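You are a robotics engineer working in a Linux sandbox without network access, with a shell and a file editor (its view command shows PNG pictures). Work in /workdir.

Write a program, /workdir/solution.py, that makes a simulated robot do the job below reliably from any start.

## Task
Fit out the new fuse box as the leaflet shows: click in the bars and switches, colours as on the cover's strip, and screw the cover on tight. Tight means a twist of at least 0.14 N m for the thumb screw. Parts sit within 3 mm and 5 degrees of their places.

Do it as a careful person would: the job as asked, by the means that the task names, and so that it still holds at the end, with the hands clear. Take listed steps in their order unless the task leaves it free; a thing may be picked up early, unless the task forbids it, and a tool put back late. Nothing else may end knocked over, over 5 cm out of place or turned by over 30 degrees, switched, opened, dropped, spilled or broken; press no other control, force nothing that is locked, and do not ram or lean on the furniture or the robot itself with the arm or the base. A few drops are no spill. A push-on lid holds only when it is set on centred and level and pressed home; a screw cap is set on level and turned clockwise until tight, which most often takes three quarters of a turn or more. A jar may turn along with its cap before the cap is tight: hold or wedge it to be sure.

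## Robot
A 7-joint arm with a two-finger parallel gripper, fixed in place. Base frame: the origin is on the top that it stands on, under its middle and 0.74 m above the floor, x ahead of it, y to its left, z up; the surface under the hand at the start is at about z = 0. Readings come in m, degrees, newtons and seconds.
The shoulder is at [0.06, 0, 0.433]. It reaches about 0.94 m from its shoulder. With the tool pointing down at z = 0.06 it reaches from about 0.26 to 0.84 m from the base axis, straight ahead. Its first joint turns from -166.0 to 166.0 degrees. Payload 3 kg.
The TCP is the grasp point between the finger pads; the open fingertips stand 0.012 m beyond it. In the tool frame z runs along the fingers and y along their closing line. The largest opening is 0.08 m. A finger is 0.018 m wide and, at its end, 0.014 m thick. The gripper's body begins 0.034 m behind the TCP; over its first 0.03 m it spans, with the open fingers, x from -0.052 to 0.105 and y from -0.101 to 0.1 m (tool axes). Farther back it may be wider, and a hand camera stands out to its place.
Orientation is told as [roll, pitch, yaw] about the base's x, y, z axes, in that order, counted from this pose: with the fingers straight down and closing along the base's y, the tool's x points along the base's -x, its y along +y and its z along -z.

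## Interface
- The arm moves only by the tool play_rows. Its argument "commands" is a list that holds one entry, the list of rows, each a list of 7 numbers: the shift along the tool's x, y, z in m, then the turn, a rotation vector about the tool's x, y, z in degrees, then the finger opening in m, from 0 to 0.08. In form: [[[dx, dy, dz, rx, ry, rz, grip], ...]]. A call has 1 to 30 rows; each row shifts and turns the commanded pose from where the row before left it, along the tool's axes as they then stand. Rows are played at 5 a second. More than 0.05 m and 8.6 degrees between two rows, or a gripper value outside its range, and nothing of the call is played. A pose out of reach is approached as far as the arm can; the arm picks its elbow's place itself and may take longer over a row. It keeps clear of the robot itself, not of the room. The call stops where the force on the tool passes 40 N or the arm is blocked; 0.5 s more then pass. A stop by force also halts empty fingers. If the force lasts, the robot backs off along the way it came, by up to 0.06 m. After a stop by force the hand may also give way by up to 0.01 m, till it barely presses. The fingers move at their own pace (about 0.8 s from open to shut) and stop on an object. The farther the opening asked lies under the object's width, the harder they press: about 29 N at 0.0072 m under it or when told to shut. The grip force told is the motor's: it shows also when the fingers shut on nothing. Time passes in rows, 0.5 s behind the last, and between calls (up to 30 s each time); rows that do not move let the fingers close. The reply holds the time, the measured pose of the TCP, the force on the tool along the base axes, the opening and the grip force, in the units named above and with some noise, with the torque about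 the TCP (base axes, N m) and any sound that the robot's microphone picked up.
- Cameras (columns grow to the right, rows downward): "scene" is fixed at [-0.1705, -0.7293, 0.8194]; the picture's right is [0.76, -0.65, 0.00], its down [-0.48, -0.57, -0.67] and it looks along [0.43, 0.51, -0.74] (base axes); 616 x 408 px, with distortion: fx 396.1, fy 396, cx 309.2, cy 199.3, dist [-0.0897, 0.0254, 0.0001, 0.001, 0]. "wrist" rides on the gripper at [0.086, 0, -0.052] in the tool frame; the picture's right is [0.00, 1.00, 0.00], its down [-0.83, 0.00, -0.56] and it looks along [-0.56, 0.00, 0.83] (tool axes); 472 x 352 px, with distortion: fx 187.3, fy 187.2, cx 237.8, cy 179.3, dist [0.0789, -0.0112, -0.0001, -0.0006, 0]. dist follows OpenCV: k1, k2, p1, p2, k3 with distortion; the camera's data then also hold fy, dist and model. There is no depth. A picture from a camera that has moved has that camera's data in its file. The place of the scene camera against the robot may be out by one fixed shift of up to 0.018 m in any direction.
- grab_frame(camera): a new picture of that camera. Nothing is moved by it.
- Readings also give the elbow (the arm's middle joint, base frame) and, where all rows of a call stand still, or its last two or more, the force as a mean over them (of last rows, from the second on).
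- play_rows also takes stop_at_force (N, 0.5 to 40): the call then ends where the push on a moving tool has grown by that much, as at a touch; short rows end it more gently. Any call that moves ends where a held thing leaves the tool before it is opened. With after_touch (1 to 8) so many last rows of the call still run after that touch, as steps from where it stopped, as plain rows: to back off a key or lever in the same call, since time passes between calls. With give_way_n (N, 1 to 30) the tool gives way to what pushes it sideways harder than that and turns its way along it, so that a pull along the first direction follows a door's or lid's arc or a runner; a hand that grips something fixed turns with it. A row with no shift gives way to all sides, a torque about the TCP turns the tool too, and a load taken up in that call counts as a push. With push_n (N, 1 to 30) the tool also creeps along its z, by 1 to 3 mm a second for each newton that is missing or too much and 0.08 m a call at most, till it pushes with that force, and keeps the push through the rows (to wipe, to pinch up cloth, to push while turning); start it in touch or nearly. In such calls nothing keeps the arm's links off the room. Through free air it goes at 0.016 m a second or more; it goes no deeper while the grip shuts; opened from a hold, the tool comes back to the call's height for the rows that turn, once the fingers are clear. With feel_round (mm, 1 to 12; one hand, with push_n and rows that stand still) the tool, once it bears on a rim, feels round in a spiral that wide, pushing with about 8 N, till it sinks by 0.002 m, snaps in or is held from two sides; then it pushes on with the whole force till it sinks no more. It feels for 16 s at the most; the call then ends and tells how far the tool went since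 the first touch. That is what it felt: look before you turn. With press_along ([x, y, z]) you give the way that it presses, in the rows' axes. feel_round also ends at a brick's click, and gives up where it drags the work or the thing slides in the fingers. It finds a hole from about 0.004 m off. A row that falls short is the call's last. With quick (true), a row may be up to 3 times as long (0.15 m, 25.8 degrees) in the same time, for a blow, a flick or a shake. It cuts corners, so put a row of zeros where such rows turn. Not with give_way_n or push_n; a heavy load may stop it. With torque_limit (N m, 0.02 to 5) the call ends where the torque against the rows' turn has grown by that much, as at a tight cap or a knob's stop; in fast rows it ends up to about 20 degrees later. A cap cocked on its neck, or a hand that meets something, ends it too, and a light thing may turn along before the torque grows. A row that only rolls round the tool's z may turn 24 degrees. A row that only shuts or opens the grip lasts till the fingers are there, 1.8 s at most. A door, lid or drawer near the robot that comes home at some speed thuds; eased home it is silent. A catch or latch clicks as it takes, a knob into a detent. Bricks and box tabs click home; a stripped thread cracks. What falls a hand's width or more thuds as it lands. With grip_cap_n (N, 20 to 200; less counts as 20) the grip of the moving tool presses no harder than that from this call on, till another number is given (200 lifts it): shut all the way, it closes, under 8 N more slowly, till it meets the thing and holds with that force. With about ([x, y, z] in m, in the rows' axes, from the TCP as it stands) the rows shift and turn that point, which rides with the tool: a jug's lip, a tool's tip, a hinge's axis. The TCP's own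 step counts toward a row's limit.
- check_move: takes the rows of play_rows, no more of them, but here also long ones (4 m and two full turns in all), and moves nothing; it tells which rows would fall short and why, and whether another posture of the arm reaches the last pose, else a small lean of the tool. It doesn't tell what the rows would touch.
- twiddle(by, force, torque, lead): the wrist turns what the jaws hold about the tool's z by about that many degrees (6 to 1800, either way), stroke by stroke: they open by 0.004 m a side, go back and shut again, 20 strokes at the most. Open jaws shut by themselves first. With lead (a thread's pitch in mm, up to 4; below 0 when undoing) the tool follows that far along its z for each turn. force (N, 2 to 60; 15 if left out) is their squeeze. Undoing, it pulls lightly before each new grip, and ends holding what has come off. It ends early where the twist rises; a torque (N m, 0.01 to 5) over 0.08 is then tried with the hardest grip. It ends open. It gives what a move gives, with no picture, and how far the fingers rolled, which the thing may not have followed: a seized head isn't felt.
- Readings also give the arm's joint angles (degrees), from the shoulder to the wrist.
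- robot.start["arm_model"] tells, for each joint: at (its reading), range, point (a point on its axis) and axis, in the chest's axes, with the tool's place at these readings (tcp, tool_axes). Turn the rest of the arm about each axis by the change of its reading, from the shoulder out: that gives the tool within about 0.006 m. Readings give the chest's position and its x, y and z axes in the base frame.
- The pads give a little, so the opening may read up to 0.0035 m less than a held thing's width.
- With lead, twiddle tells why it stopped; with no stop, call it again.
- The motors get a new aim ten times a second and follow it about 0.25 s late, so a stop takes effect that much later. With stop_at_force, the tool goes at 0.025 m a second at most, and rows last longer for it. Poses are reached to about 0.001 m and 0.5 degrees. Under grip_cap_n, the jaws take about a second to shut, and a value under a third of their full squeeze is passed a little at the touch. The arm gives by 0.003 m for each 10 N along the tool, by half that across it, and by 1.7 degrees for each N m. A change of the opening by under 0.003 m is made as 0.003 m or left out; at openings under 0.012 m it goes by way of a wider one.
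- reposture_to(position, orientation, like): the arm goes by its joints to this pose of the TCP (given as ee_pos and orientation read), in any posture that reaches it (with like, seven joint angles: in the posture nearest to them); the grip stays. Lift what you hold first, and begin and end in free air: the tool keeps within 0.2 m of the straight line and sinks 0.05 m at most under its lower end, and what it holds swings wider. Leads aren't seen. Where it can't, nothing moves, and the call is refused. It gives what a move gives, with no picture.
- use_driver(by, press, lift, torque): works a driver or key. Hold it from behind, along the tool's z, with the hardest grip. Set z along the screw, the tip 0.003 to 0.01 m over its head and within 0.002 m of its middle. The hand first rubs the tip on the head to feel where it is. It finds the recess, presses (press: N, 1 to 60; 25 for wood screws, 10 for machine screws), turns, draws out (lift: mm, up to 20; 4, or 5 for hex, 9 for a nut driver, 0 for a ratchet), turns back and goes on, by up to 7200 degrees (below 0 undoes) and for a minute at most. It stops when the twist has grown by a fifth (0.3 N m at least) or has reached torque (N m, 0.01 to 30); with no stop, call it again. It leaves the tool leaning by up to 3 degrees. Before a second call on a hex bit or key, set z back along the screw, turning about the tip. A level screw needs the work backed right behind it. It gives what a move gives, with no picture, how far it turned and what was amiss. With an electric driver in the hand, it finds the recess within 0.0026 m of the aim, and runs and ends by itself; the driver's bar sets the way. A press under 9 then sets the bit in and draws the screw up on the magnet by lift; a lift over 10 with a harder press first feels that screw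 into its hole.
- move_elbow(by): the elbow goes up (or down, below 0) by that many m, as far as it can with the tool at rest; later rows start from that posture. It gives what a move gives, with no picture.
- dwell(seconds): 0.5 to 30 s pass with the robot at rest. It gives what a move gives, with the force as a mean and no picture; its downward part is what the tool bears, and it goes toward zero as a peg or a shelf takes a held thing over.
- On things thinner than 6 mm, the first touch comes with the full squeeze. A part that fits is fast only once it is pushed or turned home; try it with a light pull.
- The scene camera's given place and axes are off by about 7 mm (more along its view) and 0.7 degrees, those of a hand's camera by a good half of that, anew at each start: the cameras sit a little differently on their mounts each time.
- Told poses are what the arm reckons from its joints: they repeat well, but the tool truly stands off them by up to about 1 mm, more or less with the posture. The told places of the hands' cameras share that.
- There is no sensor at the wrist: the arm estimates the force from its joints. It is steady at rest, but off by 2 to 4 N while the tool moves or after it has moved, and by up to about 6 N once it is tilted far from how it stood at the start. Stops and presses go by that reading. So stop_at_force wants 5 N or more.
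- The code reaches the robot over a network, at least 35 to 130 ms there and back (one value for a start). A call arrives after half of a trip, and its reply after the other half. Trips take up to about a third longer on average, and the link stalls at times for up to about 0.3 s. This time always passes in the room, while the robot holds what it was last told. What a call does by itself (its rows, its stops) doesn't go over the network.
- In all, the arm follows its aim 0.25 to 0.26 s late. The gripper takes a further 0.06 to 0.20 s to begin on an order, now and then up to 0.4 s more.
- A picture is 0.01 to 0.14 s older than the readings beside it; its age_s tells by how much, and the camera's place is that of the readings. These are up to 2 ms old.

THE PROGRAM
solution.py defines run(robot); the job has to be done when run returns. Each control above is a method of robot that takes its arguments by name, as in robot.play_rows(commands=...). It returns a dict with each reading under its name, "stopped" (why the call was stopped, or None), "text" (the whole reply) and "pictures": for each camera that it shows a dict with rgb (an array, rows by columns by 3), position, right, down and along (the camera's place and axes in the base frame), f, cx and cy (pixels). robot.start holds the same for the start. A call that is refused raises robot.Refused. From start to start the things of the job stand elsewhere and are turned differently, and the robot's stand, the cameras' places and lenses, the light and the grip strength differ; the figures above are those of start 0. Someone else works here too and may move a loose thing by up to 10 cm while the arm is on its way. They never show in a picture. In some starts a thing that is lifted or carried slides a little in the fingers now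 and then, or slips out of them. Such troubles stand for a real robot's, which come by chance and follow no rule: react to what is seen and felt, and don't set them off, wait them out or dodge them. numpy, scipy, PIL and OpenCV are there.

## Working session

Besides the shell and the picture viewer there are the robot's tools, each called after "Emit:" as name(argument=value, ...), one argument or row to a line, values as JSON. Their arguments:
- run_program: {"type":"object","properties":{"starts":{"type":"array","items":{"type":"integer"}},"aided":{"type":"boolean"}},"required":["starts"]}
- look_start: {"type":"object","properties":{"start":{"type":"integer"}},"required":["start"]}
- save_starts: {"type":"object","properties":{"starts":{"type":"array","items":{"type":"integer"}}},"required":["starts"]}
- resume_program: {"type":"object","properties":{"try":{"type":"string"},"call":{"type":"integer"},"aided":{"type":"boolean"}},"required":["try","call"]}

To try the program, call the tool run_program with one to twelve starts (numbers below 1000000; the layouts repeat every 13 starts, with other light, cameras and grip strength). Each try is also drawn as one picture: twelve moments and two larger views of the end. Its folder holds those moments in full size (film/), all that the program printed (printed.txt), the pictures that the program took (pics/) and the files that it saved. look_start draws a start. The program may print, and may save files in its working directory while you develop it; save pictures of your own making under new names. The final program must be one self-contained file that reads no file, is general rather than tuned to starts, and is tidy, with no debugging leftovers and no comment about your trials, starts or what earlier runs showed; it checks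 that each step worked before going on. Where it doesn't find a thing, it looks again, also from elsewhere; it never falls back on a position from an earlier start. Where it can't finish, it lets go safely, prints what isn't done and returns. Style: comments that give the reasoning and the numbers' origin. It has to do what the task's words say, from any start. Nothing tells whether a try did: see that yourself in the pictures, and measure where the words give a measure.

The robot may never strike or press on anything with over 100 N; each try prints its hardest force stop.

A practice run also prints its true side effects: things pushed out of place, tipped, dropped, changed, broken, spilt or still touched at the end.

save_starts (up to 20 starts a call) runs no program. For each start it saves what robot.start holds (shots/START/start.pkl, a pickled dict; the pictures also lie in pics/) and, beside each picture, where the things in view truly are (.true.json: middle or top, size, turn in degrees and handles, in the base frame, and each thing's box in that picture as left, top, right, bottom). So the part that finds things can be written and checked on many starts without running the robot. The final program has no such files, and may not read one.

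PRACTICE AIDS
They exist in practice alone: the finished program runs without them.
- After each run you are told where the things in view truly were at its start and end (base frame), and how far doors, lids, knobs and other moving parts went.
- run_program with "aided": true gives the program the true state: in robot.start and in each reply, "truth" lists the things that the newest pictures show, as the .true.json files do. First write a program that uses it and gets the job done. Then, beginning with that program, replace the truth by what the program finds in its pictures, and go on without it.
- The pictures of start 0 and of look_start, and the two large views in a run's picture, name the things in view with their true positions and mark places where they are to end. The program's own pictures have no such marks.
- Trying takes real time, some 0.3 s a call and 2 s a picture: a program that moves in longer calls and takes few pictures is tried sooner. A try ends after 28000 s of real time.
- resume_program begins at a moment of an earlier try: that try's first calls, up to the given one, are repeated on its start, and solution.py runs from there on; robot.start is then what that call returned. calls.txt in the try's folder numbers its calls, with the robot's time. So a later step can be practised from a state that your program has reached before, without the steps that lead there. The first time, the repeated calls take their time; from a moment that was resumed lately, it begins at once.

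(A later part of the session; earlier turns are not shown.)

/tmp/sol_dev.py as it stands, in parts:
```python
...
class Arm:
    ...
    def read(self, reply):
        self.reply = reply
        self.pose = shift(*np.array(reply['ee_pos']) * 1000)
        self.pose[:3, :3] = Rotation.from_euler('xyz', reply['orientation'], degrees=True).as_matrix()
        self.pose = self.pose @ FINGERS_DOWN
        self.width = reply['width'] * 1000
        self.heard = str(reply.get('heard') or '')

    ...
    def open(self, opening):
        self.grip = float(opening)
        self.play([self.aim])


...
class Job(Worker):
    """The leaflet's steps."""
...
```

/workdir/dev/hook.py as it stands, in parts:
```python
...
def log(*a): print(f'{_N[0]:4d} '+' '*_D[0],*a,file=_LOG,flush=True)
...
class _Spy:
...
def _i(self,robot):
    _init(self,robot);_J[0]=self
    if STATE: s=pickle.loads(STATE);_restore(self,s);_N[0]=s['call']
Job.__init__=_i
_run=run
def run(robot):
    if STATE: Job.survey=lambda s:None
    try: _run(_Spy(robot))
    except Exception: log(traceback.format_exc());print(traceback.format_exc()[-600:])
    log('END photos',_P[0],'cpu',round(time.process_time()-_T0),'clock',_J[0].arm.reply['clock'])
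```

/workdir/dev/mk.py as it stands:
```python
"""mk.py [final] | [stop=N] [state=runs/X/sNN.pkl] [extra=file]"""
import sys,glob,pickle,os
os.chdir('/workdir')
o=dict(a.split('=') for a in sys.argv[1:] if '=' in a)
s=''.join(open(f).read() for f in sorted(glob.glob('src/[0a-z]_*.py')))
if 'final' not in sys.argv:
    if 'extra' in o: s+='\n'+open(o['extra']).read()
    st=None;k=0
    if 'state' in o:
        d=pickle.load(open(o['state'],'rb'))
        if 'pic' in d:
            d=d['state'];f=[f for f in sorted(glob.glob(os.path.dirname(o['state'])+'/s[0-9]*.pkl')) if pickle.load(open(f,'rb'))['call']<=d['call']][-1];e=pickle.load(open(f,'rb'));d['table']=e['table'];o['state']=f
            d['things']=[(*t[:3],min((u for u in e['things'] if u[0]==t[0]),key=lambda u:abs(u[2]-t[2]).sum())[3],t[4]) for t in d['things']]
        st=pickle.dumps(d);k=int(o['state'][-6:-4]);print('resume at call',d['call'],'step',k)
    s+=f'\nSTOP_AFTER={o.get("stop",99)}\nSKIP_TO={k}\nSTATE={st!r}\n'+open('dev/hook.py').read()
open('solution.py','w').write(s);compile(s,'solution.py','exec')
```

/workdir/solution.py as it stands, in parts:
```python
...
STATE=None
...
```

```bash
cd /workdir && cat > dev/lg <<'E'
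#!/bin/bash
# lg RUN [width] : compact log
f=$(ls -d /workdir/runs/$1*/ | head -1)log.txt
grep -v ' photo$\|complete \[[a-z ]*\]$' $f | sed -E 's/ +/ /g; s/\[ /[/g; s/-0\. /0 /g; s/\. / /g; s/stopped in row [0-9]+: //; s/; the commanded pose is now.* (HEARD|orient)/ \1/; s/play_ro //; s/stop_at_force/saf/; s/the force on the tool changed by as much as was asked.*/touch/' | cut -c1-${2:-170}
E
chmod +x dev/lg; dev/lg 013 200
```

```text
 98 === step 1 clock 211.7 cpu 0
 98 === step 2 clock 211.7 cpu 0
 98 === step 3 clock 211.7 cpu 0
 98 === step 4 clock 211.7 cpu 0
 99 find_again earth bar@[220.3 382.5 107.7 0.3 0.1 -6.6]
 102 found earth bar@[194.1 417.5 6 89.5 -11.5 -11.5]
 102 fit_bar earth bar
 102 grasp earth bar@[194.1 417.5 6 89.5 -11.5 -11.5] 
 102 NO REACH
 102 make_way earth bar@[194.1 417.5 6 89.5 -11.5 -11.5] [273.2 304.4 17.6 0 0 4.9]
 102 set_aside earth bar@[194.1 417.5 6 89.5 -11.5 -11.5] [273.2 304.4 17.6 0 0 4.9] []
 102 grasp earth bar@[194.1 417.5 6 89.5 -11.5 -11.5] [[[0 11.6 29.9 58.1 -58.1 75.7],74,80],[[0 11.6 29.9 58.1 58.1 -75.7],74,80],[[0 11.8 30.9 61.9 61.9 -73.7],74,80]] 
 105 refresh box True [(0.98, 318)] moved [0.4 0.9 0 0 0 0.1]
 107 > {'saf': 9} [187.2 387.9 17.9] F [-0.8, 0.4, 1.9] w 80.0 
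 108 grip [0.9 12 30.2 -80.2 80.2 61.6] w 73.0 q [65.7, 41.0, 4.0, 135.1, -13.0, 19.5, 6.3]
 108 put_down earth bar@[199.7 414.6 6 86 -31.1 -31.1]
 111 hold [(0.83, 121), (0.86, 123), (0.18, 117), (0.83, 121), (0.51, 131)] [0.3 12.5 30.3 -80.2 80 61.6]
 113 > {'saf': 9} [180.3 390.8 18 ] F [-1.1, 0.0, 2.2] w 73.0 
 116 fit_bar earth bar
 116 grasp earth bar@[199.7 414.6 6 86 -31.1 -31.1] 
 116 NO REACH
 116 make_way earth bar@[199.7 414.6 6 86 -31.1 -31.1] [273.4 305.2 17.6 0 0 5 ]
 116 set_aside earth bar@[199.7 414.6 6 86 -31.1 -31.1] [273.4 305.2 17.6 0 0 5 ] []
 116 grasp earth bar@[199.7 414.6 6 86 -31.1 -31.1] [[[-28 11 14.5 84.9 35.2 35.2],29,43]] 
 119 refresh earth bar True [(0.99, 89)] moved [0.8 0 -2.2 0 -0.4 0 ]
 119 refresh box True [(0.87, 365)] moved [0.4 0.2 0 0 0 0.1]
 121 > {'saf': 9} [170.6 422.7 16.5] F [-0.2, -0.2, 0.7] w 43.0 
 122 grip [-28.1 10.5 15 41.9 -100.9 -100.7] w 29.3 q [80.8, 49.5, 5.0, 116.7, -48.9, 56.7, -11.3]
 122 put_down earth bar@[199.7 474.6 40 97.5 45.5 -97.5]
 125 hold [(0.89, 117), (0.89, 118), (0.87, 118), (0.91, 117), (0.74, 118)] [-27.2 13.3 14.8 39.9 -102.7 -102.7]
 127 > {'saf': 9} [200.3 454 67.4] F [-3.1, 0.8, 4.8] w 29.3 
 130 fit_bar earth bar
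 130 grasp earth bar@[199.7 474.6 40 97.5 45.5 -97.5] 
 130 NO REACH
 130 make_way earth bar@[199.7 474.6 40 97.5 45.5 -97.5] [273.7 305.3 17.6 0 0 5.1]
 130 set_aside earth bar@[199.7 474.6 40 97.5 45.5 -97.5] [273.7 305.3 17.6 0 0 5.1] []
 130 grasp earth bar@[199.7 474.6 40 97.5 45.5 -97.5] [[[-36.5 0 18.5 166.3 0 68.9],12,26],[[-35.7 0 19.2 169.1 0 61.6],12,26]] 
 133 refresh box None [(0.0, 0)] moved [0 0 0 0 0 0.]
 135 > {'saf': 9} [187.9 460.6 76.7] F [-1.1, 1.7, 0.5] w 26.3 
 136 grip [-36.8 0.2 17.8 68.4 -0.3 -166.5] w 11.4 q [-2.7, 78.9, 57.7, 143.5, -158.2, 72.9, 112.6]
 136 put_down earth bar@[130.4 433.5 0 0 0 -24.9]
 139 hold [(0.98, 133), (0.92, 143), (0.89, 146), (0.94, 134), (0.87, 136)] [-37 -0.3 18.6 67.6 -1.2 -166.4]
 141 > {'saf': 9} [98 451 18.8] F [1.0, -1.8, 4.9] w 11.4 
 144 fit_bar earth bar
 144 grasp earth bar@[130.4 433.5 0 0 0 -24.9] 
 147 refresh box True [(0.95, 22)] moved [-0.3 0.7 0 0 0 0.3]
 149 > {'saf': 9} [131.2 434.3 22.1] F [-0.7, 0.8, 1.6] w 26.4 
 150 grip [0.7 0.2 22.1 0.2 0 180 ] w 11.3 q [4.2, 81.0, 57.9, 130.7, -104.9, 59.9, -19.1]
 150 bring [-60 60 17.5 0 0 0 ] 0 8
 153 hold [(0.88, 94), (0.85, 100), (0.81, 98), (0.82, 91), (0.75, 103)] [0.8 0.2 22.8 0 -0.3 179.6]
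 153 refresh box True [(0.92, 377)] moved [-0.5 -0.9 0 0 0 -0.3]
 155 > {'saf': 9} [274 305.7 48.8] F [-1.0, 1.0, 0.8] w 11.3 
 156 hold [(0.86, 102), (0.75, 100), (0.65, 110), (0.81, 88), (0.76, 96)] [0.8 0.3 22.8 -0.2 -1 179.4]
 156 refresh box True [(0.87, 84)] moved [0 0.4 0 0 0 -0.1]
 157 push_home [8,18,28]
 158 > {'push_n': 8, 'feel_round': 3} [273.8 306.1 41.6] F [-1.9, -0.1, 2.6] w 11.3 STOP it sank and bears again, or is held from two sides orientation: [0.5, -0.3, -175.1] | mean force: [-1.42, 0.52,
 159 > {'push_n': 18} [273.8 305.6 40.3] F [-1.0, -4.9, 19.0] w 11.3 HEARD snap 
 160 > {'push_n': 2} [273.8 305.6 40.3] F [-2.2, -3.5, 2.3] w 11.3 
 160 clicked [-60.2 59.3 17.4 -1.1 0.4 0.6]
 162 === step 5 clock 332.4 cpu 5
 163 fit_bar busbar
 163 grasp busbar@[356.1 420.1 0 0 0 -7 ] 
 166 refresh box True [(0.68, 453)] moved [0.1 0.3 0 0 0 -0.2]
 168 > {'saf': 9} [355.4 420 27.9] F [-0.8, 0.5, 0.6] w 17.3 
 169 grip [-0.1 0.6 28 -0.2 0.3 179.8] w 1.2 q [-10.7, 78.4, 57.9, 118.3, -94.9, 56.6, -67.2]
 169 bring [-18 -34 17.5 0 0 0 ] 0 8
 172 hold [(0.86, 173), (0.85, 176), (0.85, 176), (0.78, 176), (0.86, 162)] [-0.5 0.3 27.3 -1.2 1.3 180 ]
 172 refresh box True [(0.93, 368)] moved [0.1 0.3 0 0 0 0.1]
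 174 > {'saf': 9} [323.7 217.2 52.1] F [-1.6, -0.2, 0.5] w 1.2 
 175 hold [(0.7, 163), (0.72, 165), (0.69, 177), (0.58, 177), (0.7, 159)] [-0.8 0.1 26.3 2.3 -1.1 -179.9]
 175 refresh box True [(0.72, 255)] moved [0.1 -0.3 0 0 0 -0.3]
 180 push_home [8,18,28]
 181 > {'push_n': 8, 'feel_round': 3} [323.1 217.1 46.9] F [-1.2, -1.6, 3.0] w 1.2 STOP it sank and bears again, or is held from two sides orientation: [1.0, 1.4, -175.4] | mean force: [-0.68, 0.23, 7
 182 > {'push_n': 18} [322.7 216.7 45.6] F [-2.8, -7.3, 17.5] w 1.2 HEARD snap 
 183 > {'push_n': 2} [322.7 216.7 45.6] F [-2.4, -3.8, 2.2] w 1.2 
 183 clicked [-17.6 -33.5 19.2 -0.4 0.1 -0.2]
 185 === step 6 clock 367.6 cpu 6
 186 fit_switch [red,2,90.00]
 186 grasp wide switch@[588.4 137.4 0 0 0 -16.2] 
 189 refresh wide switch False [(0.1, 295), (0.09, 318)] moved [0 0 0 0 0 0.]
 189 refresh box True [(1.0, 7)] moved [0.4 0.5 0 0 0 0.1]
 189 refresh breaker True [(0.7, 43), (0.71, 45)] moved [0.3 0.5 0 0 0 179.3]
 189 TROUBLE the wide switch is not as it seemed
 190 find_again wide switch@[588.4 137.4 0 0 0 -16.2]
 193 found wide switch@[508.9 83.1 0 0 0 -16.9]
 193 fit_switch [red,2,90.00]
 193 grasp wide switch@[508.9 83.1 0 0 0 -16.9] 
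 196 refresh box True [(1.0, 66)] moved [0.1 0.8 0 0 0 0 ]
 198 > {'saf': 9} [506.6 84 57.4] F [-1.1, 0.7, 0.6] w 60.5 
 199 grip [-2.5 0.2 57.5 0 0.1 0.3] w 44.8 q [-57.2, 64.6, 54.6, 131.0, -91.4, 47.4, 82.9]
 199 bring [90 0 30.5 0 0 0 ] -2 23
 202 hold [(0.31, 145), (0.75, 186), (0.71, 179), (0.33, 125), (0.26, 161)] [-2.9 0 64.7 0 -0.9 -0.1]
 202 refresh box True [(0.85, 411)] moved [-0.2 -1.1 0 0 0 0.2]
 204 > {'saf': 9} [423 259.3 117.7] F [-0.7, 0.1, -0.8] w 44.5 
 205 hold [(0.29, 137), (0.73, 145), (0.73, 145), (0.27, 131), (0.23, 130)] [-3.7 0.2 72.1 -0.2 -3 -0.4]
 205 refresh box True [(0.87, 419)] moved [-0.3 0.1 0 0 0 0 ]
 207 > {'saf': 9} [424 259.4 109.5] F [-0.6, 2.0, -0.6] w 44.5 
 207 push_home [10,18,27]
 208 > {'push_n': 10} [424.2 259.3 106.8] F [-0.9, 2.4, 6.4] w 44.5 
 209 > {'push_n': 18} [424.5 259.1 104.7] F [-1.7, 0.4, 15.1] w 44.5 
 210 > {'push_n': 27} [424.4 259.2 100.7] F [-3.7, -5.1, 24.5] w 44.5 HEARD snap 
 211 > {'push_n': 2} [424.4 259.2 100.7] F [-1.0, 0.8, 0.9] w 44.5 
 211 clicked [90.5 0 28.6 -0.1 -0.3 0.3]
 213 === step 7 clock 414.3 cpu 13
 214 fit_switch [purple,2,54.00]
 214 grasp wide switch@[596.7 273.6 0 0 0 12.5] 
 217 refresh box True [(0.93, 58)] moved [-0.1 0.3 0 0 0 0 ]
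 217 refresh breaker True [(0.74, 39), (0.78, 37)] moved [0.4 -0.2 0 0 0 -179.6]
 219 > {'saf': 9} [594.1 272.2 57.5] F [-1.2, 0.1, 0.8] w 60.5 
 220 grip [-2.6 -0.7 57.6 0 0.1 0 ] w 44.8 q [-26.9, 74.3, 56.8, 103.9, -80.3, 54.8, 57.2]
 220 bring [54 0 30.5 0 0 0 ] -2 23
 222 > {} [594.6 272.2 166 ] F [-0.4, 0.7, -0.6] w 28.1 STOP the held thing left the tool; the commanded pose is now the measured one 
 222 TROUBLE the wide switch is not in the fingers
 223 find_again wide switch@[597.4 273.5 108.4 0 -0.4 11.9]
 226 found wide switch@[583.2 290.3 0 0 0 -3.6]
 226 fit_switch [purple,2,54.00]
 226 grasp wide switch@[583.2 290.3 0 0 0 -3.6] 
 229 refresh box True [(1.0, 125)] moved [0 -0.9 0 0 0 0 ]
 231 > {'saf': 9} [580.8 290.6 57.9] F [-0.9, 0.2, 1.1] w 61.3 
 232 grip [-2.6 -0.2 57.1 0.2 0 0 ] w 44.8 q [-24.7, 73.2, 55.8, 104.9, -79.7, 53.4, 75.3]
 232 bring [54 0 30.5 0 0 0 ] -2 23
 234 > {} [580 289.7 163.3] F [-0.9, 1.1, 0.6] w 0.0 STOP the held thing left the tool; the commanded pose is now the measured one 
 234 TROUBLE the wide switch is not in the fingers
 235 find_again wide switch@[582.6 289.3 106.2 -0.4 -0.1 -3.8]
 238 found wide switch@[578.9 294 0 0 0 -12.5]
 238 fit_switch [purple,2,54.00]
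 238 grasp wide switch@[578.9 294 0 0 0 -12.5] 
 241 refresh box True [(0.93, 160)] moved [0.3 0.3 0 0 0 0 ]
 243 > {'saf': 9} [576.6 294.2 57.9] F [0.5, 0.8, 1.5] w 61.4 
 244 grip [-2.7 -0.5 57.8 0 -0.1 0 ] w 44.8 q [-23.8, 72.3, 55.2, 105.3, -79.2, 52.8, 84.8]
 244 bring [54 0 30.5 0 0 0 ] -2 23
 247 hold [(0.89, 176), (0.87, 178), (0.32, 175), (0.84, 179), (0.87, 174)] [-2.5 0 58.2 -0.1 0.3 -0.3]
 247 refresh box True [(0.81, 445)] moved [-0.1 0.2 0 0 0 0 ]
 249 > {'saf': 9} [388.1 255.3 111.9] F [-0.8, 0.9, -1.7] w 44.8 
 250 hold [(0.82, 162), (0.83, 166), (0.35, 169), (0.86, 168), (0.8, 161)] [-2.7 0.1 58.3 -0.1 0.2 -0.3]
 250 refresh box True [(0.82, 458)] moved [-0.2 0.2 0 0 0 0 ]
 252 > {'saf': 9} [389.3 256.2 95.9] F [-0.3, 1.7, -0.4] w 44.8 
 252 push_home [10,18,27]
 253 > {'push_n': 10} [389.2 256.3 93.1] F [-0.9, -0.1, 6.6] w 44.8 
 254 > {'push_n': 18} [389.4 256.5 91.4] F [-1.1, 0.2, 16.7] w 44.8 
 255 > {'push_n': 27} [389.5 256.2 88.7] F [-3.3, -2.4, 24.8] w 44.8 HEARD snap 
 256 > {'push_n': 2} [389.5 256.2 88.7] F [-1.1, 1.2, 0.0] w 44.8 
 256 clicked [54.3 0 30.2 0 -0.2 0.1]
 258 === step 8 clock 478.6 cpu 23
 259 END photos 25 cpu 23 clock 479.3
```

```bash
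cd /workdir && python dev/mk.py state=runs/013_start11/s08.pkl
```

```text
resume at call 258 step 8
```

Emit:
resume_program(
  try="013_start11",
  call=258,
)

```text
start 11: the program crashed; ended at 480 s after 0 calls; force stops 0; side effects: none; picture: runs/014_start11/film.png
truly, at the start (base frame, m): back box middle [0.338, 0.251, 0.038], turned 5.0 degrees; front cover middle [-0.02, 0.281, 0.025], turned -8.0 degrees; busbar middle [0.356, 0.42, 0.012], turned -7.0 degrees; earth bar middle [0.151, 0.447, 0.015], turned -17.0 degrees; neutral bar middle [0.053, 0.475, 0.015], turned -1.0 degrees; mains isolator middle [0.589, 0.138, 0.035], turned -16.0 degrees; trip unit middle [0.597, 0.274, 0.035], turned 12.0 degrees; black circuit breaker middle [0.648, 0.443, 0.035], turned 18.0 degrees; blue circuit breaker middle [0.66, 0.151, 0.035], turned -3.0 degrees; blue circuit breaker middle [0.838, 0.336, 0.035], turned 14.0 degrees; black circuit breaker middle [0.745, 0.183, 0.035], turned -15.0 degrees; yellow circuit breaker middle [0.668, 0.316, 0.035], turned -7.0 degrees; blue circuit breaker middle [0.793, 0.33, 0.035], turned 0.0 degrees; orange circuit breaker middle [0.723, 0.444, 0.035], turned -25.0 degrees; green circuit breaker middle [0.699, 0.209, 0.035], turned 0.0 degrees; thumb screw middle [0.535, 0.451, 0.023], turned 1.0 degrees
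truly, at the end (base frame, m): back box middle [0.338, 0.252, 0.038], turned 5.0 degrees; front cover middle [-0.02, 0.281, 0.025], turned -8.0 degrees; busbar middle [0.323, 0.216, 0.03], turned 5.0 degrees; earth bar middle [0.274, 0.307, 0.033], turned 5.0 degrees; neutral bar middle [0.393, 0.317, 0.033], turned 5.0 degrees; mains isolator middle [0.379, 0.262, 0.055], turned 95.0 degrees; trip unit middle [0.301, 0.26, 0.054], turned 103.0 degrees; black circuit breaker middle [0.648, 0.443, 0.035], turned 18.0 degrees; blue circuit breaker middle [0.66, 0.151, 0.035], turned -3.0 degrees; blue circuit breaker middle [0.838, 0.336, 0.035], turned 14.0 degrees; black circuit breaker middle [0.745, 0.183, 0.035], turned -15.0 degrees; yellow circuit breaker middle [0.668, 0.316, 0.035], turned -7.0 degrees; blue circuit breaker middle [0.793, 0.33, 0.035], turned 0.0 degrees; orange circuit breaker middle [0.723, 0.444, 0.035], turned -25.0 degrees; green circuit breaker middle [0.699, 0.209, 0.035], turned 0.0 degrees; thumb screw middle [0.535, 0.451, 0.023], turned 1.0 degrees
ry: _run(_Spy(robot))
         ~~~~^^^^^^^^^^^^^
  File "solution.py", line 1640, in run
    job, step = Job(robot), 'finding the kit'
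                ~~~^^^^^^^
  File "solution.py", line 1743, in _i
    _init(self,robot);_J[0]=self
    ~~~~~^^^^^^^^^^^^
  File "solution.py", line 1434, in __init__
    super().__init__(robot)
    ~~~~~~~~~~~~~~~~^^^^^^^
  File "solution.py", line 1194, in __init__
    self.eye = Eye(inverse(self.arm.pose) @ camera_pose(robot.start['pictures']['wrist']))
                                                        ~~~~~~~~~~~~~~~~~~~~~~~^^^^^^^^^
KeyError: 'wrist'

Traceback (most recent call last):
  File "solution.py", line 1751, in run
    log('END photos',_P[0],'cpu',round(time.process_time()-_T0),'clock',_J[0].arm.reply['clock'])
                                                                        ^^^^^^^^^
AttributeError: 'NoneType' object has no attribute 'arm'
```

View /workdir/runs/014_start11/film.png

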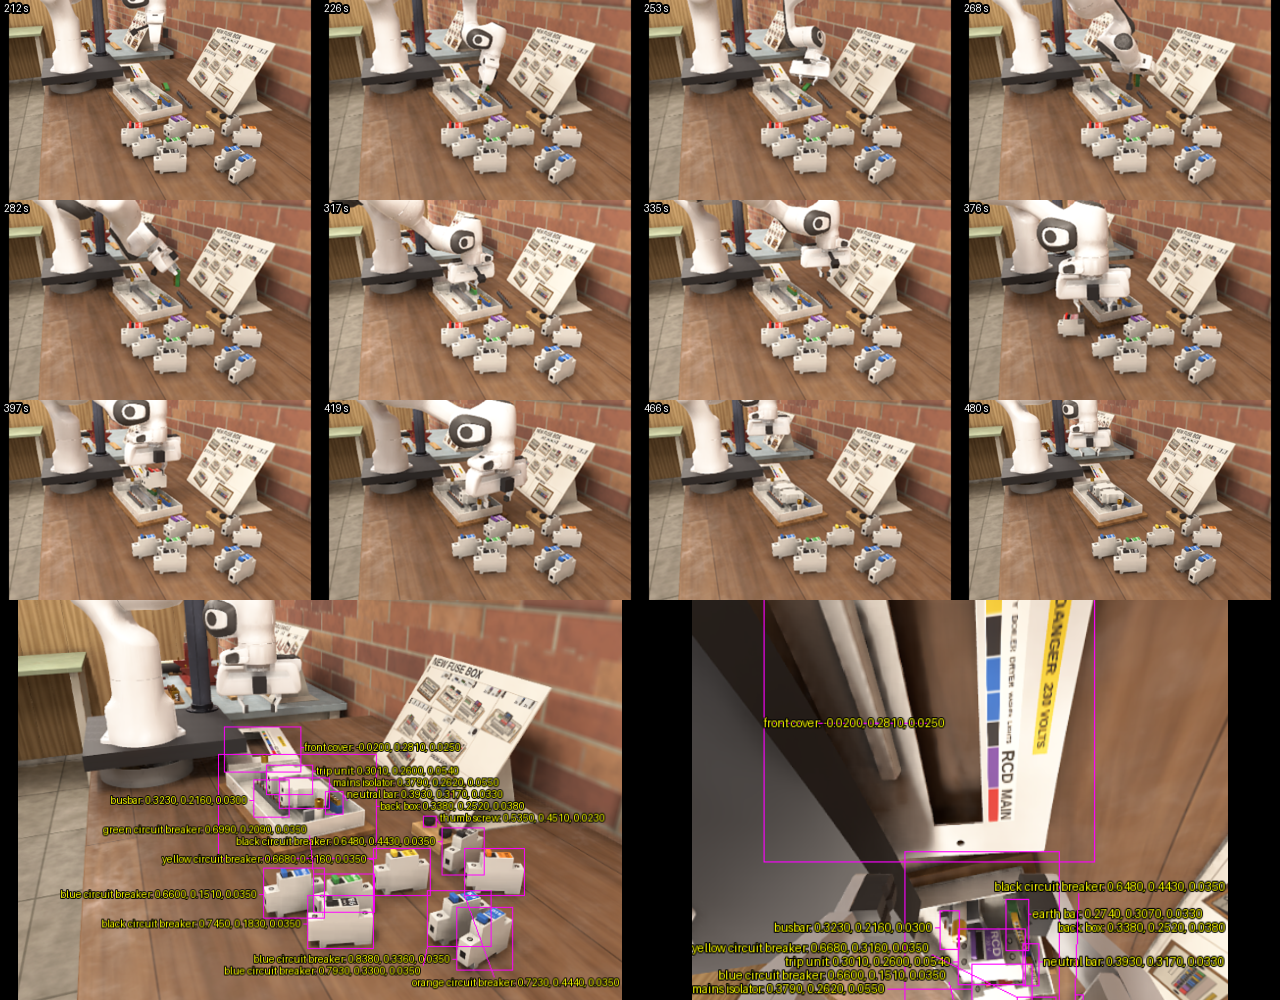

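```bash
cd /workdir && sed -n '1,3p;96,104p;200,212p' runs/013_start11/calls.txt; wc -l runs/01[34]_start11/calls.txt; sed -n '200,212p' runs/014_start11/calls.txt
```

```text
1 3.1 s play_rows
2 3.2 s grab_frame
3 4.7 s play_rows
96 207.5 s check_move
97 211.6 s play_rows
98 211.7 s grab_frame
99 212.5 s play_rows
100 212.5 s check_move
101 214.2 s play_rows
102 214.3 s grab_frame
103 216.1 s check_move
104 218.9 s play_rows
200 394.2 s check_move
201 397.1 s play_rows
202 397.2 s grab_frame
203 398.4 s play_rows
204 401.8 s play_rows
205 401.8 s grab_frame
206 403.6 s play_rows
207 404.9 s play_rows
208 407.1 s play_rows
209 409.2 s play_rows
210 411.4 s play_rows
211 412.5 s play_rows
212 413.5 s play_rows
  259 runs/013_start11/calls.txt
  258 runs/014_start11/calls.txt
  517 total
200 394.2 s check_move
201 397.1 s play_rows
202 397.2 s grab_frame
203 398.4 s play_rows
204 401.8 s play_rows
205 401.8 s grab_frame
206 403.6 s play_rows
207 404.9 s play_rows
208 407.1 s play_rows
209 409.2 s play_rows
210 411.4 s play_rows
211 412.5 s play_rows
212 414.0 s play_rows
```

```bash
cd /workdir && python - <<'E'
p='dev/hook.py';s=open(p).read()
s=s.replace("""    if STATE: Job.survey=lambda s:None
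    try: _run(_Spy(robot))""","""    spy=_Spy(robot)
    if STATE:
        Job.survey=lambda s:None
        if 'wrist' not in robot.start.get('pictures',{}): spy.start={**robot.start,'pictures':robot.grab_frame(camera='wrist')['pictures']};_X[0]=1
    try: _run(spy)""").replace("_N[0]=s['call']","_N[0]=s['call']+_X[0]").replace("_D=[0];","_D=[0];_X=[0];")
open(p,'w').write(s)
E
python dev/mk.py
```

```text
(no output)
```

Emit:
run_program(
  starts=[2,12],
)

```text
start 2: the program ran to its end; ended at 120 s after 47 calls; force stops 0; side effects: none; picture: runs/015_start2/film.png
truly, at the start (base frame, m): back box middle [0.536, 0.214, 0.038], turned -140.0 degrees; front cover middle [0.738, 0.525, 0.025], turned -114.0 degrees; busbar middle [0.663, 0.105, 0.012], turned -111.0 degrees; earth bar middle [0.776, 0.225, 0.015], turned -130.0 degrees; neutral bar middle [0.868, 0.227, 0.015], turned -134.0 degrees; mains isolator middle [0.362, 0.077, 0.035], turned -137.0 degrees; trip unit middle [0.435, -0.002, 0.035], turned -123.0 degrees; black circuit breaker middle [0.537, -0.122, 0.035], turned -162.0 degrees; blue circuit breaker middle [0.238, 0.093, 0.035], turned -118.0 degrees; blue circuit breaker middle [0.374, -0.249, 0.035], turned -110.0 degrees; black circuit breaker middle [0.277, -0.049, 0.035], turned -132.0 degrees; yellow circuit breaker middle [0.39, -0.099, 0.035], turned -144.0 degrees; blue circuit breaker middle [0.222, -0.124, 0.035], turned -105.0 degrees; orange circuit breaker middle [0.335, -0.135, 0.035], turned -139.0 degrees; green circuit breaker middle [0.323, -0.007, 0.035], turned -122.0 degrees; thumb screw middle [0.625, -0.032, 0.023], turned -140.0 degrees
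truly, at the end (base frame, m): back box middle [0.536, 0.214, 0.038], turned -140.0 degrees; front cover middle [0.738, 0.525, 0.025], turned -114.0 degrees; earth bar middle [0.776, 0.225, 0.015], turned -130.0 degrees; neutral bar middle [0.868, 0.227, 0.015], turned -134.0 degrees; mains isolator middle [0.362, 0.077, 0.035], turned -137.0 degrees; trip unit middle [0.435, -0.002, 0.035], turned -123.0 degrees; blue circuit breaker middle [0.238, 0.093, 0.035], turned -118.0 degrees; black circuit breaker middle [0.277, -0.049, 0.035], turned -132.0 degrees; yellow circuit breaker middle [0.39, -0.099, 0.035], turned -144.0 degrees; green circuit breaker middle [0.323, -0.007, 0.035], turned -122.0 degrees
Not done: the neutral bar and all after it, because there is no way to move the neutral bar to a free spot.

start 12: the program ran to its end; ended at 256 s after 131 calls; force stops 2, the hardest at 40 N; side effects: none; picture: runs/015_start12/film.png
truly, at the start (base frame, m): back box middle [0.345, 0.247, 0.038], turned 4.0 degrees; front cover middle [-0.03, 0.273, 0.025], turned -6.0 degrees; busbar middle [0.336, 0.425, 0.012], turned -15.0 degrees; earth bar middle [0.199, 0.415, 0.015], turned 19.0 degrees; neutral bar middle [0.033, 0.426, 0.015], turned 10.0 degrees; mains isolator middle [0.589, 0.214, 0.035], turned -16.0 degrees; trip unit middle [0.587, 0.318, 0.035], turned -10.0 degrees; black circuit breaker middle [0.684, 0.34, 0.035], turned 1.0 degrees; blue circuit breaker middle [0.59, 0.086, 0.035], turned -18.0 degrees; blue circuit breaker middle [0.819, 0.39, 0.035], turned -19.0 degrees; black circuit breaker middle [0.69, 0.109, 0.035], turned 7.0 degrees; yellow circuit breaker middle [0.645, 0.339, 0.035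], turned -3.0 degrees; blue circuit breaker middle [0.797, 0.195, 0.035], turned 31.0 degrees; orange circuit breaker middle [0.724, 0.318, 0.035], turned -8.0 degrees; green circuit breaker middle [0.704, 0.219, 0.035], turned -13.0 degrees; thumb screw middle [0.481, 0.437, 0.023], turned -23.0 degrees
truly, at the end (base frame, m): back box middle [0.344, 0.247, 0.038], turned 4.0 degrees; front cover middle [-0.03, 0.273, 0.025], turned -6.0 degrees; busbar middle [0.336, 0.425, 0.012], turned -15.0 degrees; earth bar middle [0.281, 0.303, 0.033], turned 4.0 degrees; neutral bar middle [0.4, 0.311, 0.033], turned 4.0 degrees; mains isolator middle [0.589, 0.214, 0.035], turned -16.0 degrees; trip unit middle [0.587, 0.318, 0.035], turned -10.0 degrees; black circuit breaker middle [0.684, 0.34, 0.035], turned 1.0 degrees; blue circuit breaker middle [0.59, 0.086, 0.035], turned -18.0 degrees; blue circuit breaker middle [0.819, 0.39, 0.035], turned -19.0 degrees; black circuit breaker middle [0.69, 0.109, 0.035], turned 7.0 degrees; yellow circuit breaker middle [0.645, 0.339, 0.035], turned -3.0 degrees; blue circuit breaker middle [0.797, 0.195, 0.035], turned 31.0 degrees; orange circuit breaker middle [0.724, 0.318, 0.035], turned -8.0 degrees; green circuit breaker middle [0.704, 0.219, 0.035], turned -13.0 degrees; thumb screw middle [0.481, 0.437, 0.023], turned -23.0 degrees
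Not done: the busbar and all after it, because there is no way to move the busbar to a free spot.
```

```bash
cd /workdir; dev/lg 015_start2 150 | head -40; echo; dev/lg 015_start12 190 | sed -n '20,110p'
```

```text
 0 survey
 30 refresh leaflet True [(0.95, 568)] moved [2.1 2.3 -4 0 -0.2 -0.1]
 30 complete [,,]
 30 fix [-3 -1.7 -1.5 0.1 0.2 0.1] cpu 98
 30 box@[536.2 213.6 0 0.1 0 -139.5] 
 30 cover@[738.1 525 0 0 0 -113.7] 
 30 leaflet@[780.2 29.5 0 30.2 -67.6 -117.2] 
 30 breaker@[374.5 -250.9 0 0 0 -109.8] blue
 30 screw rack@[606.2 -48.6 0 0 0 40.2] 
 30 thumb screw@[587.1 -64.8 8 0 0 40.2] 
 30 thumb screw@[625.3 -32.5 8 0 0 40.2] 
 30 busbar@[663.6 104.9 0 0 0 -111 ] 
 30 breaker@[537.8 -123.8 0 0 0 -162 ] black
 30 wide switch@[435.6 -2.6 0 0 0 -123.4] purple
 30 breaker@[239 92.5 0 0 0 -117.8] blue
 30 earth bar@[777.3 225.1 0 0 0 -130.4] 
 30 breaker@[220.9 -126.3 0 0 0 -104.3] blue
 30 breaker@[323.2 -8.4 0 0 0 -121.6] green
 30 wide switch@[362.4 76.5 0 0 0 -136.6] red
 30 neutral bar@[869.6 226.4 0 0 0 -134.7] 
 30 breaker@[276.5 -50.9 0 0 0 -131 ] black
 30 breaker@[334.4 -136.9 0 0 0 -139.1] orange
 30 breaker@[390.4 -99.8 0 0 0 -143.6] yellow
 30 === step 1 clock 70.8 cpu 98
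 31 read_cover
 37 ['green', 'orange', 'blue', 'yellow', 'black', 'blue', 'blue', 'black', 'purple', 'red']
 37 === step 2 clock 109.7 cpu 98
 38 place_box
 38 merit 25 box@[536.2 213.6 0 0.1 0 -139.5]
 38 === step 3 clock 111.0 cpu 98
 39 fit_bar neutral bar
 39 grasp neutral bar@[869.6 226.4 0 0 0 -134.7] 
 39 NO REACH
 39 make_way neutral bar@[869.6 226.4 0 0 0 -134.7] [529.6 129.1 17.5 0.1 0 -139.5]
 39 set_aside neutral bar@[869.6 226.4 0 0 0 -134.7] [529.6 129.1 17.5 0.1 0 -139.5] []
 39 TROUBLE there is no way to move the neutral bar to a free spot
 40 fit_bar neutral bar
 40 grasp neutral bar@[869.6 226.4 0 0 0 -134.7] 
 40 NO REACH
 40 make_way neutral bar@[869.6 226.4 0 0 0 -134.7] [529.6 129.1 17.5 0.1 0 -139.5]

 42 breaker@[723.5 317.8 0 0 0 -7.9] orange
 42 breaker@[644.3 339.6 0 0 0 -3.7] yellow
 42 breaker@[683.9 340.2 0 0 0 0.2] black
 42 === step 1 clock 114.5 cpu 100
 43 read_cover
 49 ['green', 'orange', 'blue', 'yellow', 'black', 'blue', 'blue', 'black', 'purple', 'red']
 49 === step 2 clock 125.8 cpu 100
 50 place_box
 50 merit 25 box@[344.4 247.6 0 0 0 3.6]
 50 === step 3 clock 126.7 cpu 100
 51 fit_bar neutral bar
 51 grasp neutral bar@[33 426.4 0 0 0 9.3] 
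 51 NO REACH
 51 make_way neutral bar@[33 426.4 0 0 0 9.3] [400.5 311.2 17.5 0 0 3.6]
 51 set_aside neutral bar@[33 426.4 0 0 0 9.3] [400.5 311.2 17.5 0 0 3.6] []
 51 grasp neutral bar@[33 426.4 0 0 0 9.3] [[[0 -0.3 37 -124.7 124.7 5.4],74,80],[[0 -0.7 36.9 -122 122 10.7],74,80]] 
 54 refresh box None [(0.0, 0)] moved [0 0 0 0 0 0.]
 56 > {'saf': 9} [32.9 425.8 35.8] F [0.4, 0.6, 1.8] w 79.9 
 57 grip [-0.4 -0.3 35.8 4.2 -4 90 ] w 73.3 q [92.2, 39.8, 1.5, 144.3, 1.8, -9.2, -8.2]
 57 put_down neutral bar@[33 426.4 0 0 0 63.6]
 60 hold [(0.85, 137), (0.86, 138), (0.87, 138), (0.86, 137), (0.26, 125)] [0.6 0.4 39.5 3.9 -3.9 90.1]
 62 > {'saf': 9} [32 427.1 39.2] F [-0.3, -0.3, 0.1] w 72.9 STOP touch
 65 fit_bar neutral bar
 65 grasp neutral bar@[33 426.4 0 0 0 63.6] 
 68 refresh box None [(0.0, 0)] moved [0 0 0 0 0 0.]
 70 > {'saf': 9} [32.8 427.7 22 ] F [-1.2, -0.7, 0.8] w 28.1 
 71 grip [0.4 -0.2 22 0 -0.1 -0.1] w 11.2 q [96.6, 41.5, 0.7, 140.0, 17.9, -1.6, 15.7]
 71 bring [60 60 17.5 0 0 0 ] 0 8
 74 hold [(0.94, 100), (0.91, 100), (0.73, 100), (0.87, 85), (0.88, 107)] [0.4 -0.6 22.4 0.2 0.2 -0.1]
 74 refresh box True [(0.96, 293)] moved [0.1 0 0 0 0 -0.1]
 76 > {'saf': 9} [400.7 310.6 49.3] F [0.3, -0.4, 0.8] w 11.2 
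 77 hold [(0.94, 104), (0.91, 96), (0.63, 98), (0.83, 89), (0.82, 104)] [0.1 -0.5 22.6 0.5 0.3 0.1]
 77 refresh box True [(0.96, 47)] moved [-0.3 0 0 0 0 0.2]
 82 push_home [8,18,28]
 83 > {'push_n': 8, 'feel_round': 3} [400.6 310.4 41.3] F [1.1, 0.3, 2.9] w 11.2 STOP it sank and bears again, or is held from two sides orientation: [0.6, -1.1, 3.8] | mean force: [-0.68, -
 84 > {'push_n': 18} [401.6 311 40.8] F [-0.7, -2.0, 16.6] w 11.2 
 85 > {'push_n': 28} [401.1 310.9 40 ] F [-3.0, -3.8, 27.6] w 11.2 HEARD snap 
 86 > {'push_n': 2} [401.1 310.8 40.1] F [4.0, 2.0, 0.2] w 11.2 
 86 clicked [61.3 60 17.4 0.1 -1.4 -0.1]
 88 === step 4 clock 193.7 cpu 102
 89 fit_bar earth bar
 89 grasp earth bar@[198.5 414.8 0 0 0 19.1] 
 92 refresh box True [(0.91, 205)] moved [0.2 -0.5 0 0 0 -0.1]
 94 > {'saf': 9} [198.9 415.3 23 ] F [0.2, 0.2, 2.1] w 28.4 
 95 grip [0.1 -0.1 23 0.2 0.2 -179.8] w 11.2 q [64.0, 42.1, 0.9, 136.9, -35.2, 1.1, -99.1]
 95 bring [-60 60 17.5 0 0 0 ] 0 8
 98 hold [(0.91, 91), (0.94, 90), (0.68, 98), (0.89, 82), (0.73, 98)] [0.2 0.3 23.4 0.2 0.2 -179.7]
 98 refresh box True [(0.94, 365)] moved [-0.1 0.2 0 0 0 0.1]
 100 > {'saf': 9} [281.2 303.6 49.1] F [0.1, 0.1, 0.5] w 11.2 
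 101 hold [(0.91, 95), (0.88, 92), (0.58, 105), (0.67, 89), (0.84, 99)] [0.1 0.5 23.3 0.4 1.4 -179.8]
 101 refresh box True [(0.87, 76)] moved [0.2 0.4 0 0 0 -0.1]
 106 push_home [8,18,28]
 107 > {'push_n': 8, 'feel_round': 3} [281.7 305.1 45.8] F [-0.1, -1.3, -0.2] w 11.2 STOP the force on the tool passed its limit at 40 N (the readings are from after the stop); the c orienta
 108 > {'push_n': 18} [281.8 305.2 45.6] F [-2.6, -6.4, 19.3] w 11.2 
 109 > {'push_n': 28} [281.8 305.1 45.5] F [-2.9, -6.4, 25.8] w 11.2 
 110 > {'push_n': 2} [281.2 304.8 45.5] F [0.3, -1.6, 1.6] w 11.2 
 110 NO CLICK [-59.8 60.3 22.2 -0.1 0.1 0 ]
 110 bring [-60 60 17.5 0 0 0 ] 0 8
 113 hold [(0.95, 92), (0.94, 88), (0.74, 96), (0.87, 83), (0.78, 102)] [0.2 0.4 23 0.4 0.5 -179.8]
 113 refresh box True [(0.93, 364)] moved [-0.1 -0.4 0 0 0 0.1]
 115 > {'saf': 9} [281.3 304.4 48.5] F [0.0, 0.5, 1.0] w 11.2 
 116 hold [(0.85, 96), (0.86, 94), (0.52, 107), (0.69, 88), (0.77, 100)] [0.2 0.5 22.9 0.5 1.3 -179.8]
 116 refresh box True [(0.94, 83)] moved [0.2 0.2 0 0 0 -0.1]
 118 push_home [8,18,28]
 119 > {'push_n': 8, 'feel_round': 3} [280.7 302.7 40.2] F [0.2, 0.5, 0.8] w 11.2 STOP it sank and bears again, or is held from two sides orientation: [-0.3, 0.5, -176.0] | mean force: [-0.4
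 120 > {'push_n': 2} [280.7 302.7 40.2] F [-0.1, 0.1, 0.5] w 11.2 
 120 clicked [-60.5 58.3 17.2 -0.5 -0.2 0.3]
 121 > {} [280.2 302.9 40.5] F [0.5, -1.6, -0.4] w 13.9 STOP the force on the tool passed its limit at 40 N (the readings are from after the stop); the c 
 122 === step 5 clock 247.4 cpu 103
 123 fit_bar busbar
 123 grasp busbar@[336.3 425.8 0 0 0 -14.5] 
 123 NO REACH
 123 make_way busbar@[336.3 425.8 0 0 0 -14.5] [328.7 212.6 17.6 0 0 3.5]
 123 set_aside busbar@[336.3 425.8 0 0 0 -14.5] [328.7 212.6 17.6 0 0 3.5] []
 123 TROUBLE there is no way to move the busbar to a free spot
 124 fit_bar busbar
 124 grasp busbar@[336.3 425.8 0 0 0 -14.5] 
 124 NO REACH
 124 make_way busbar@[336.3 425.8 0 0 0 -14.5] [328.7 212.6 17.6 0 0 3.5]
 124 set_aside busbar@[336.3 425.8 0 0 0 -14.5] [328.7 212.6 17.6 0 0 3.5] []
 124 TROUBLE there is no way to move the busbar to a free spot
 125 fit_bar busbar
 125 grasp busbar@[336.3 425.8 0 0 0 -14.5] 
 125 NO REACH
 125 make_way busbar@[336.3 425.8 0 0 0 -14.5] [328.7 212.6 17.6 0 0 3.5]
 125 set_aside busbar@[336.3 425.8 0 0 0 -14.5] [328.7 212.6 17.6 0 0 3.5] []
 125 TROUBLE there is no way to move the busbar to a free spot
 126 fit_bar busbar
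 126 grasp busbar@[336.3 425.8 0 0 0 -14.5] 
 126 NO REACH
 126 make_way busbar@[336.3 425.8 0 0 0 -14.5] [328.7 212.6 17.6 0 0 3.5]
```

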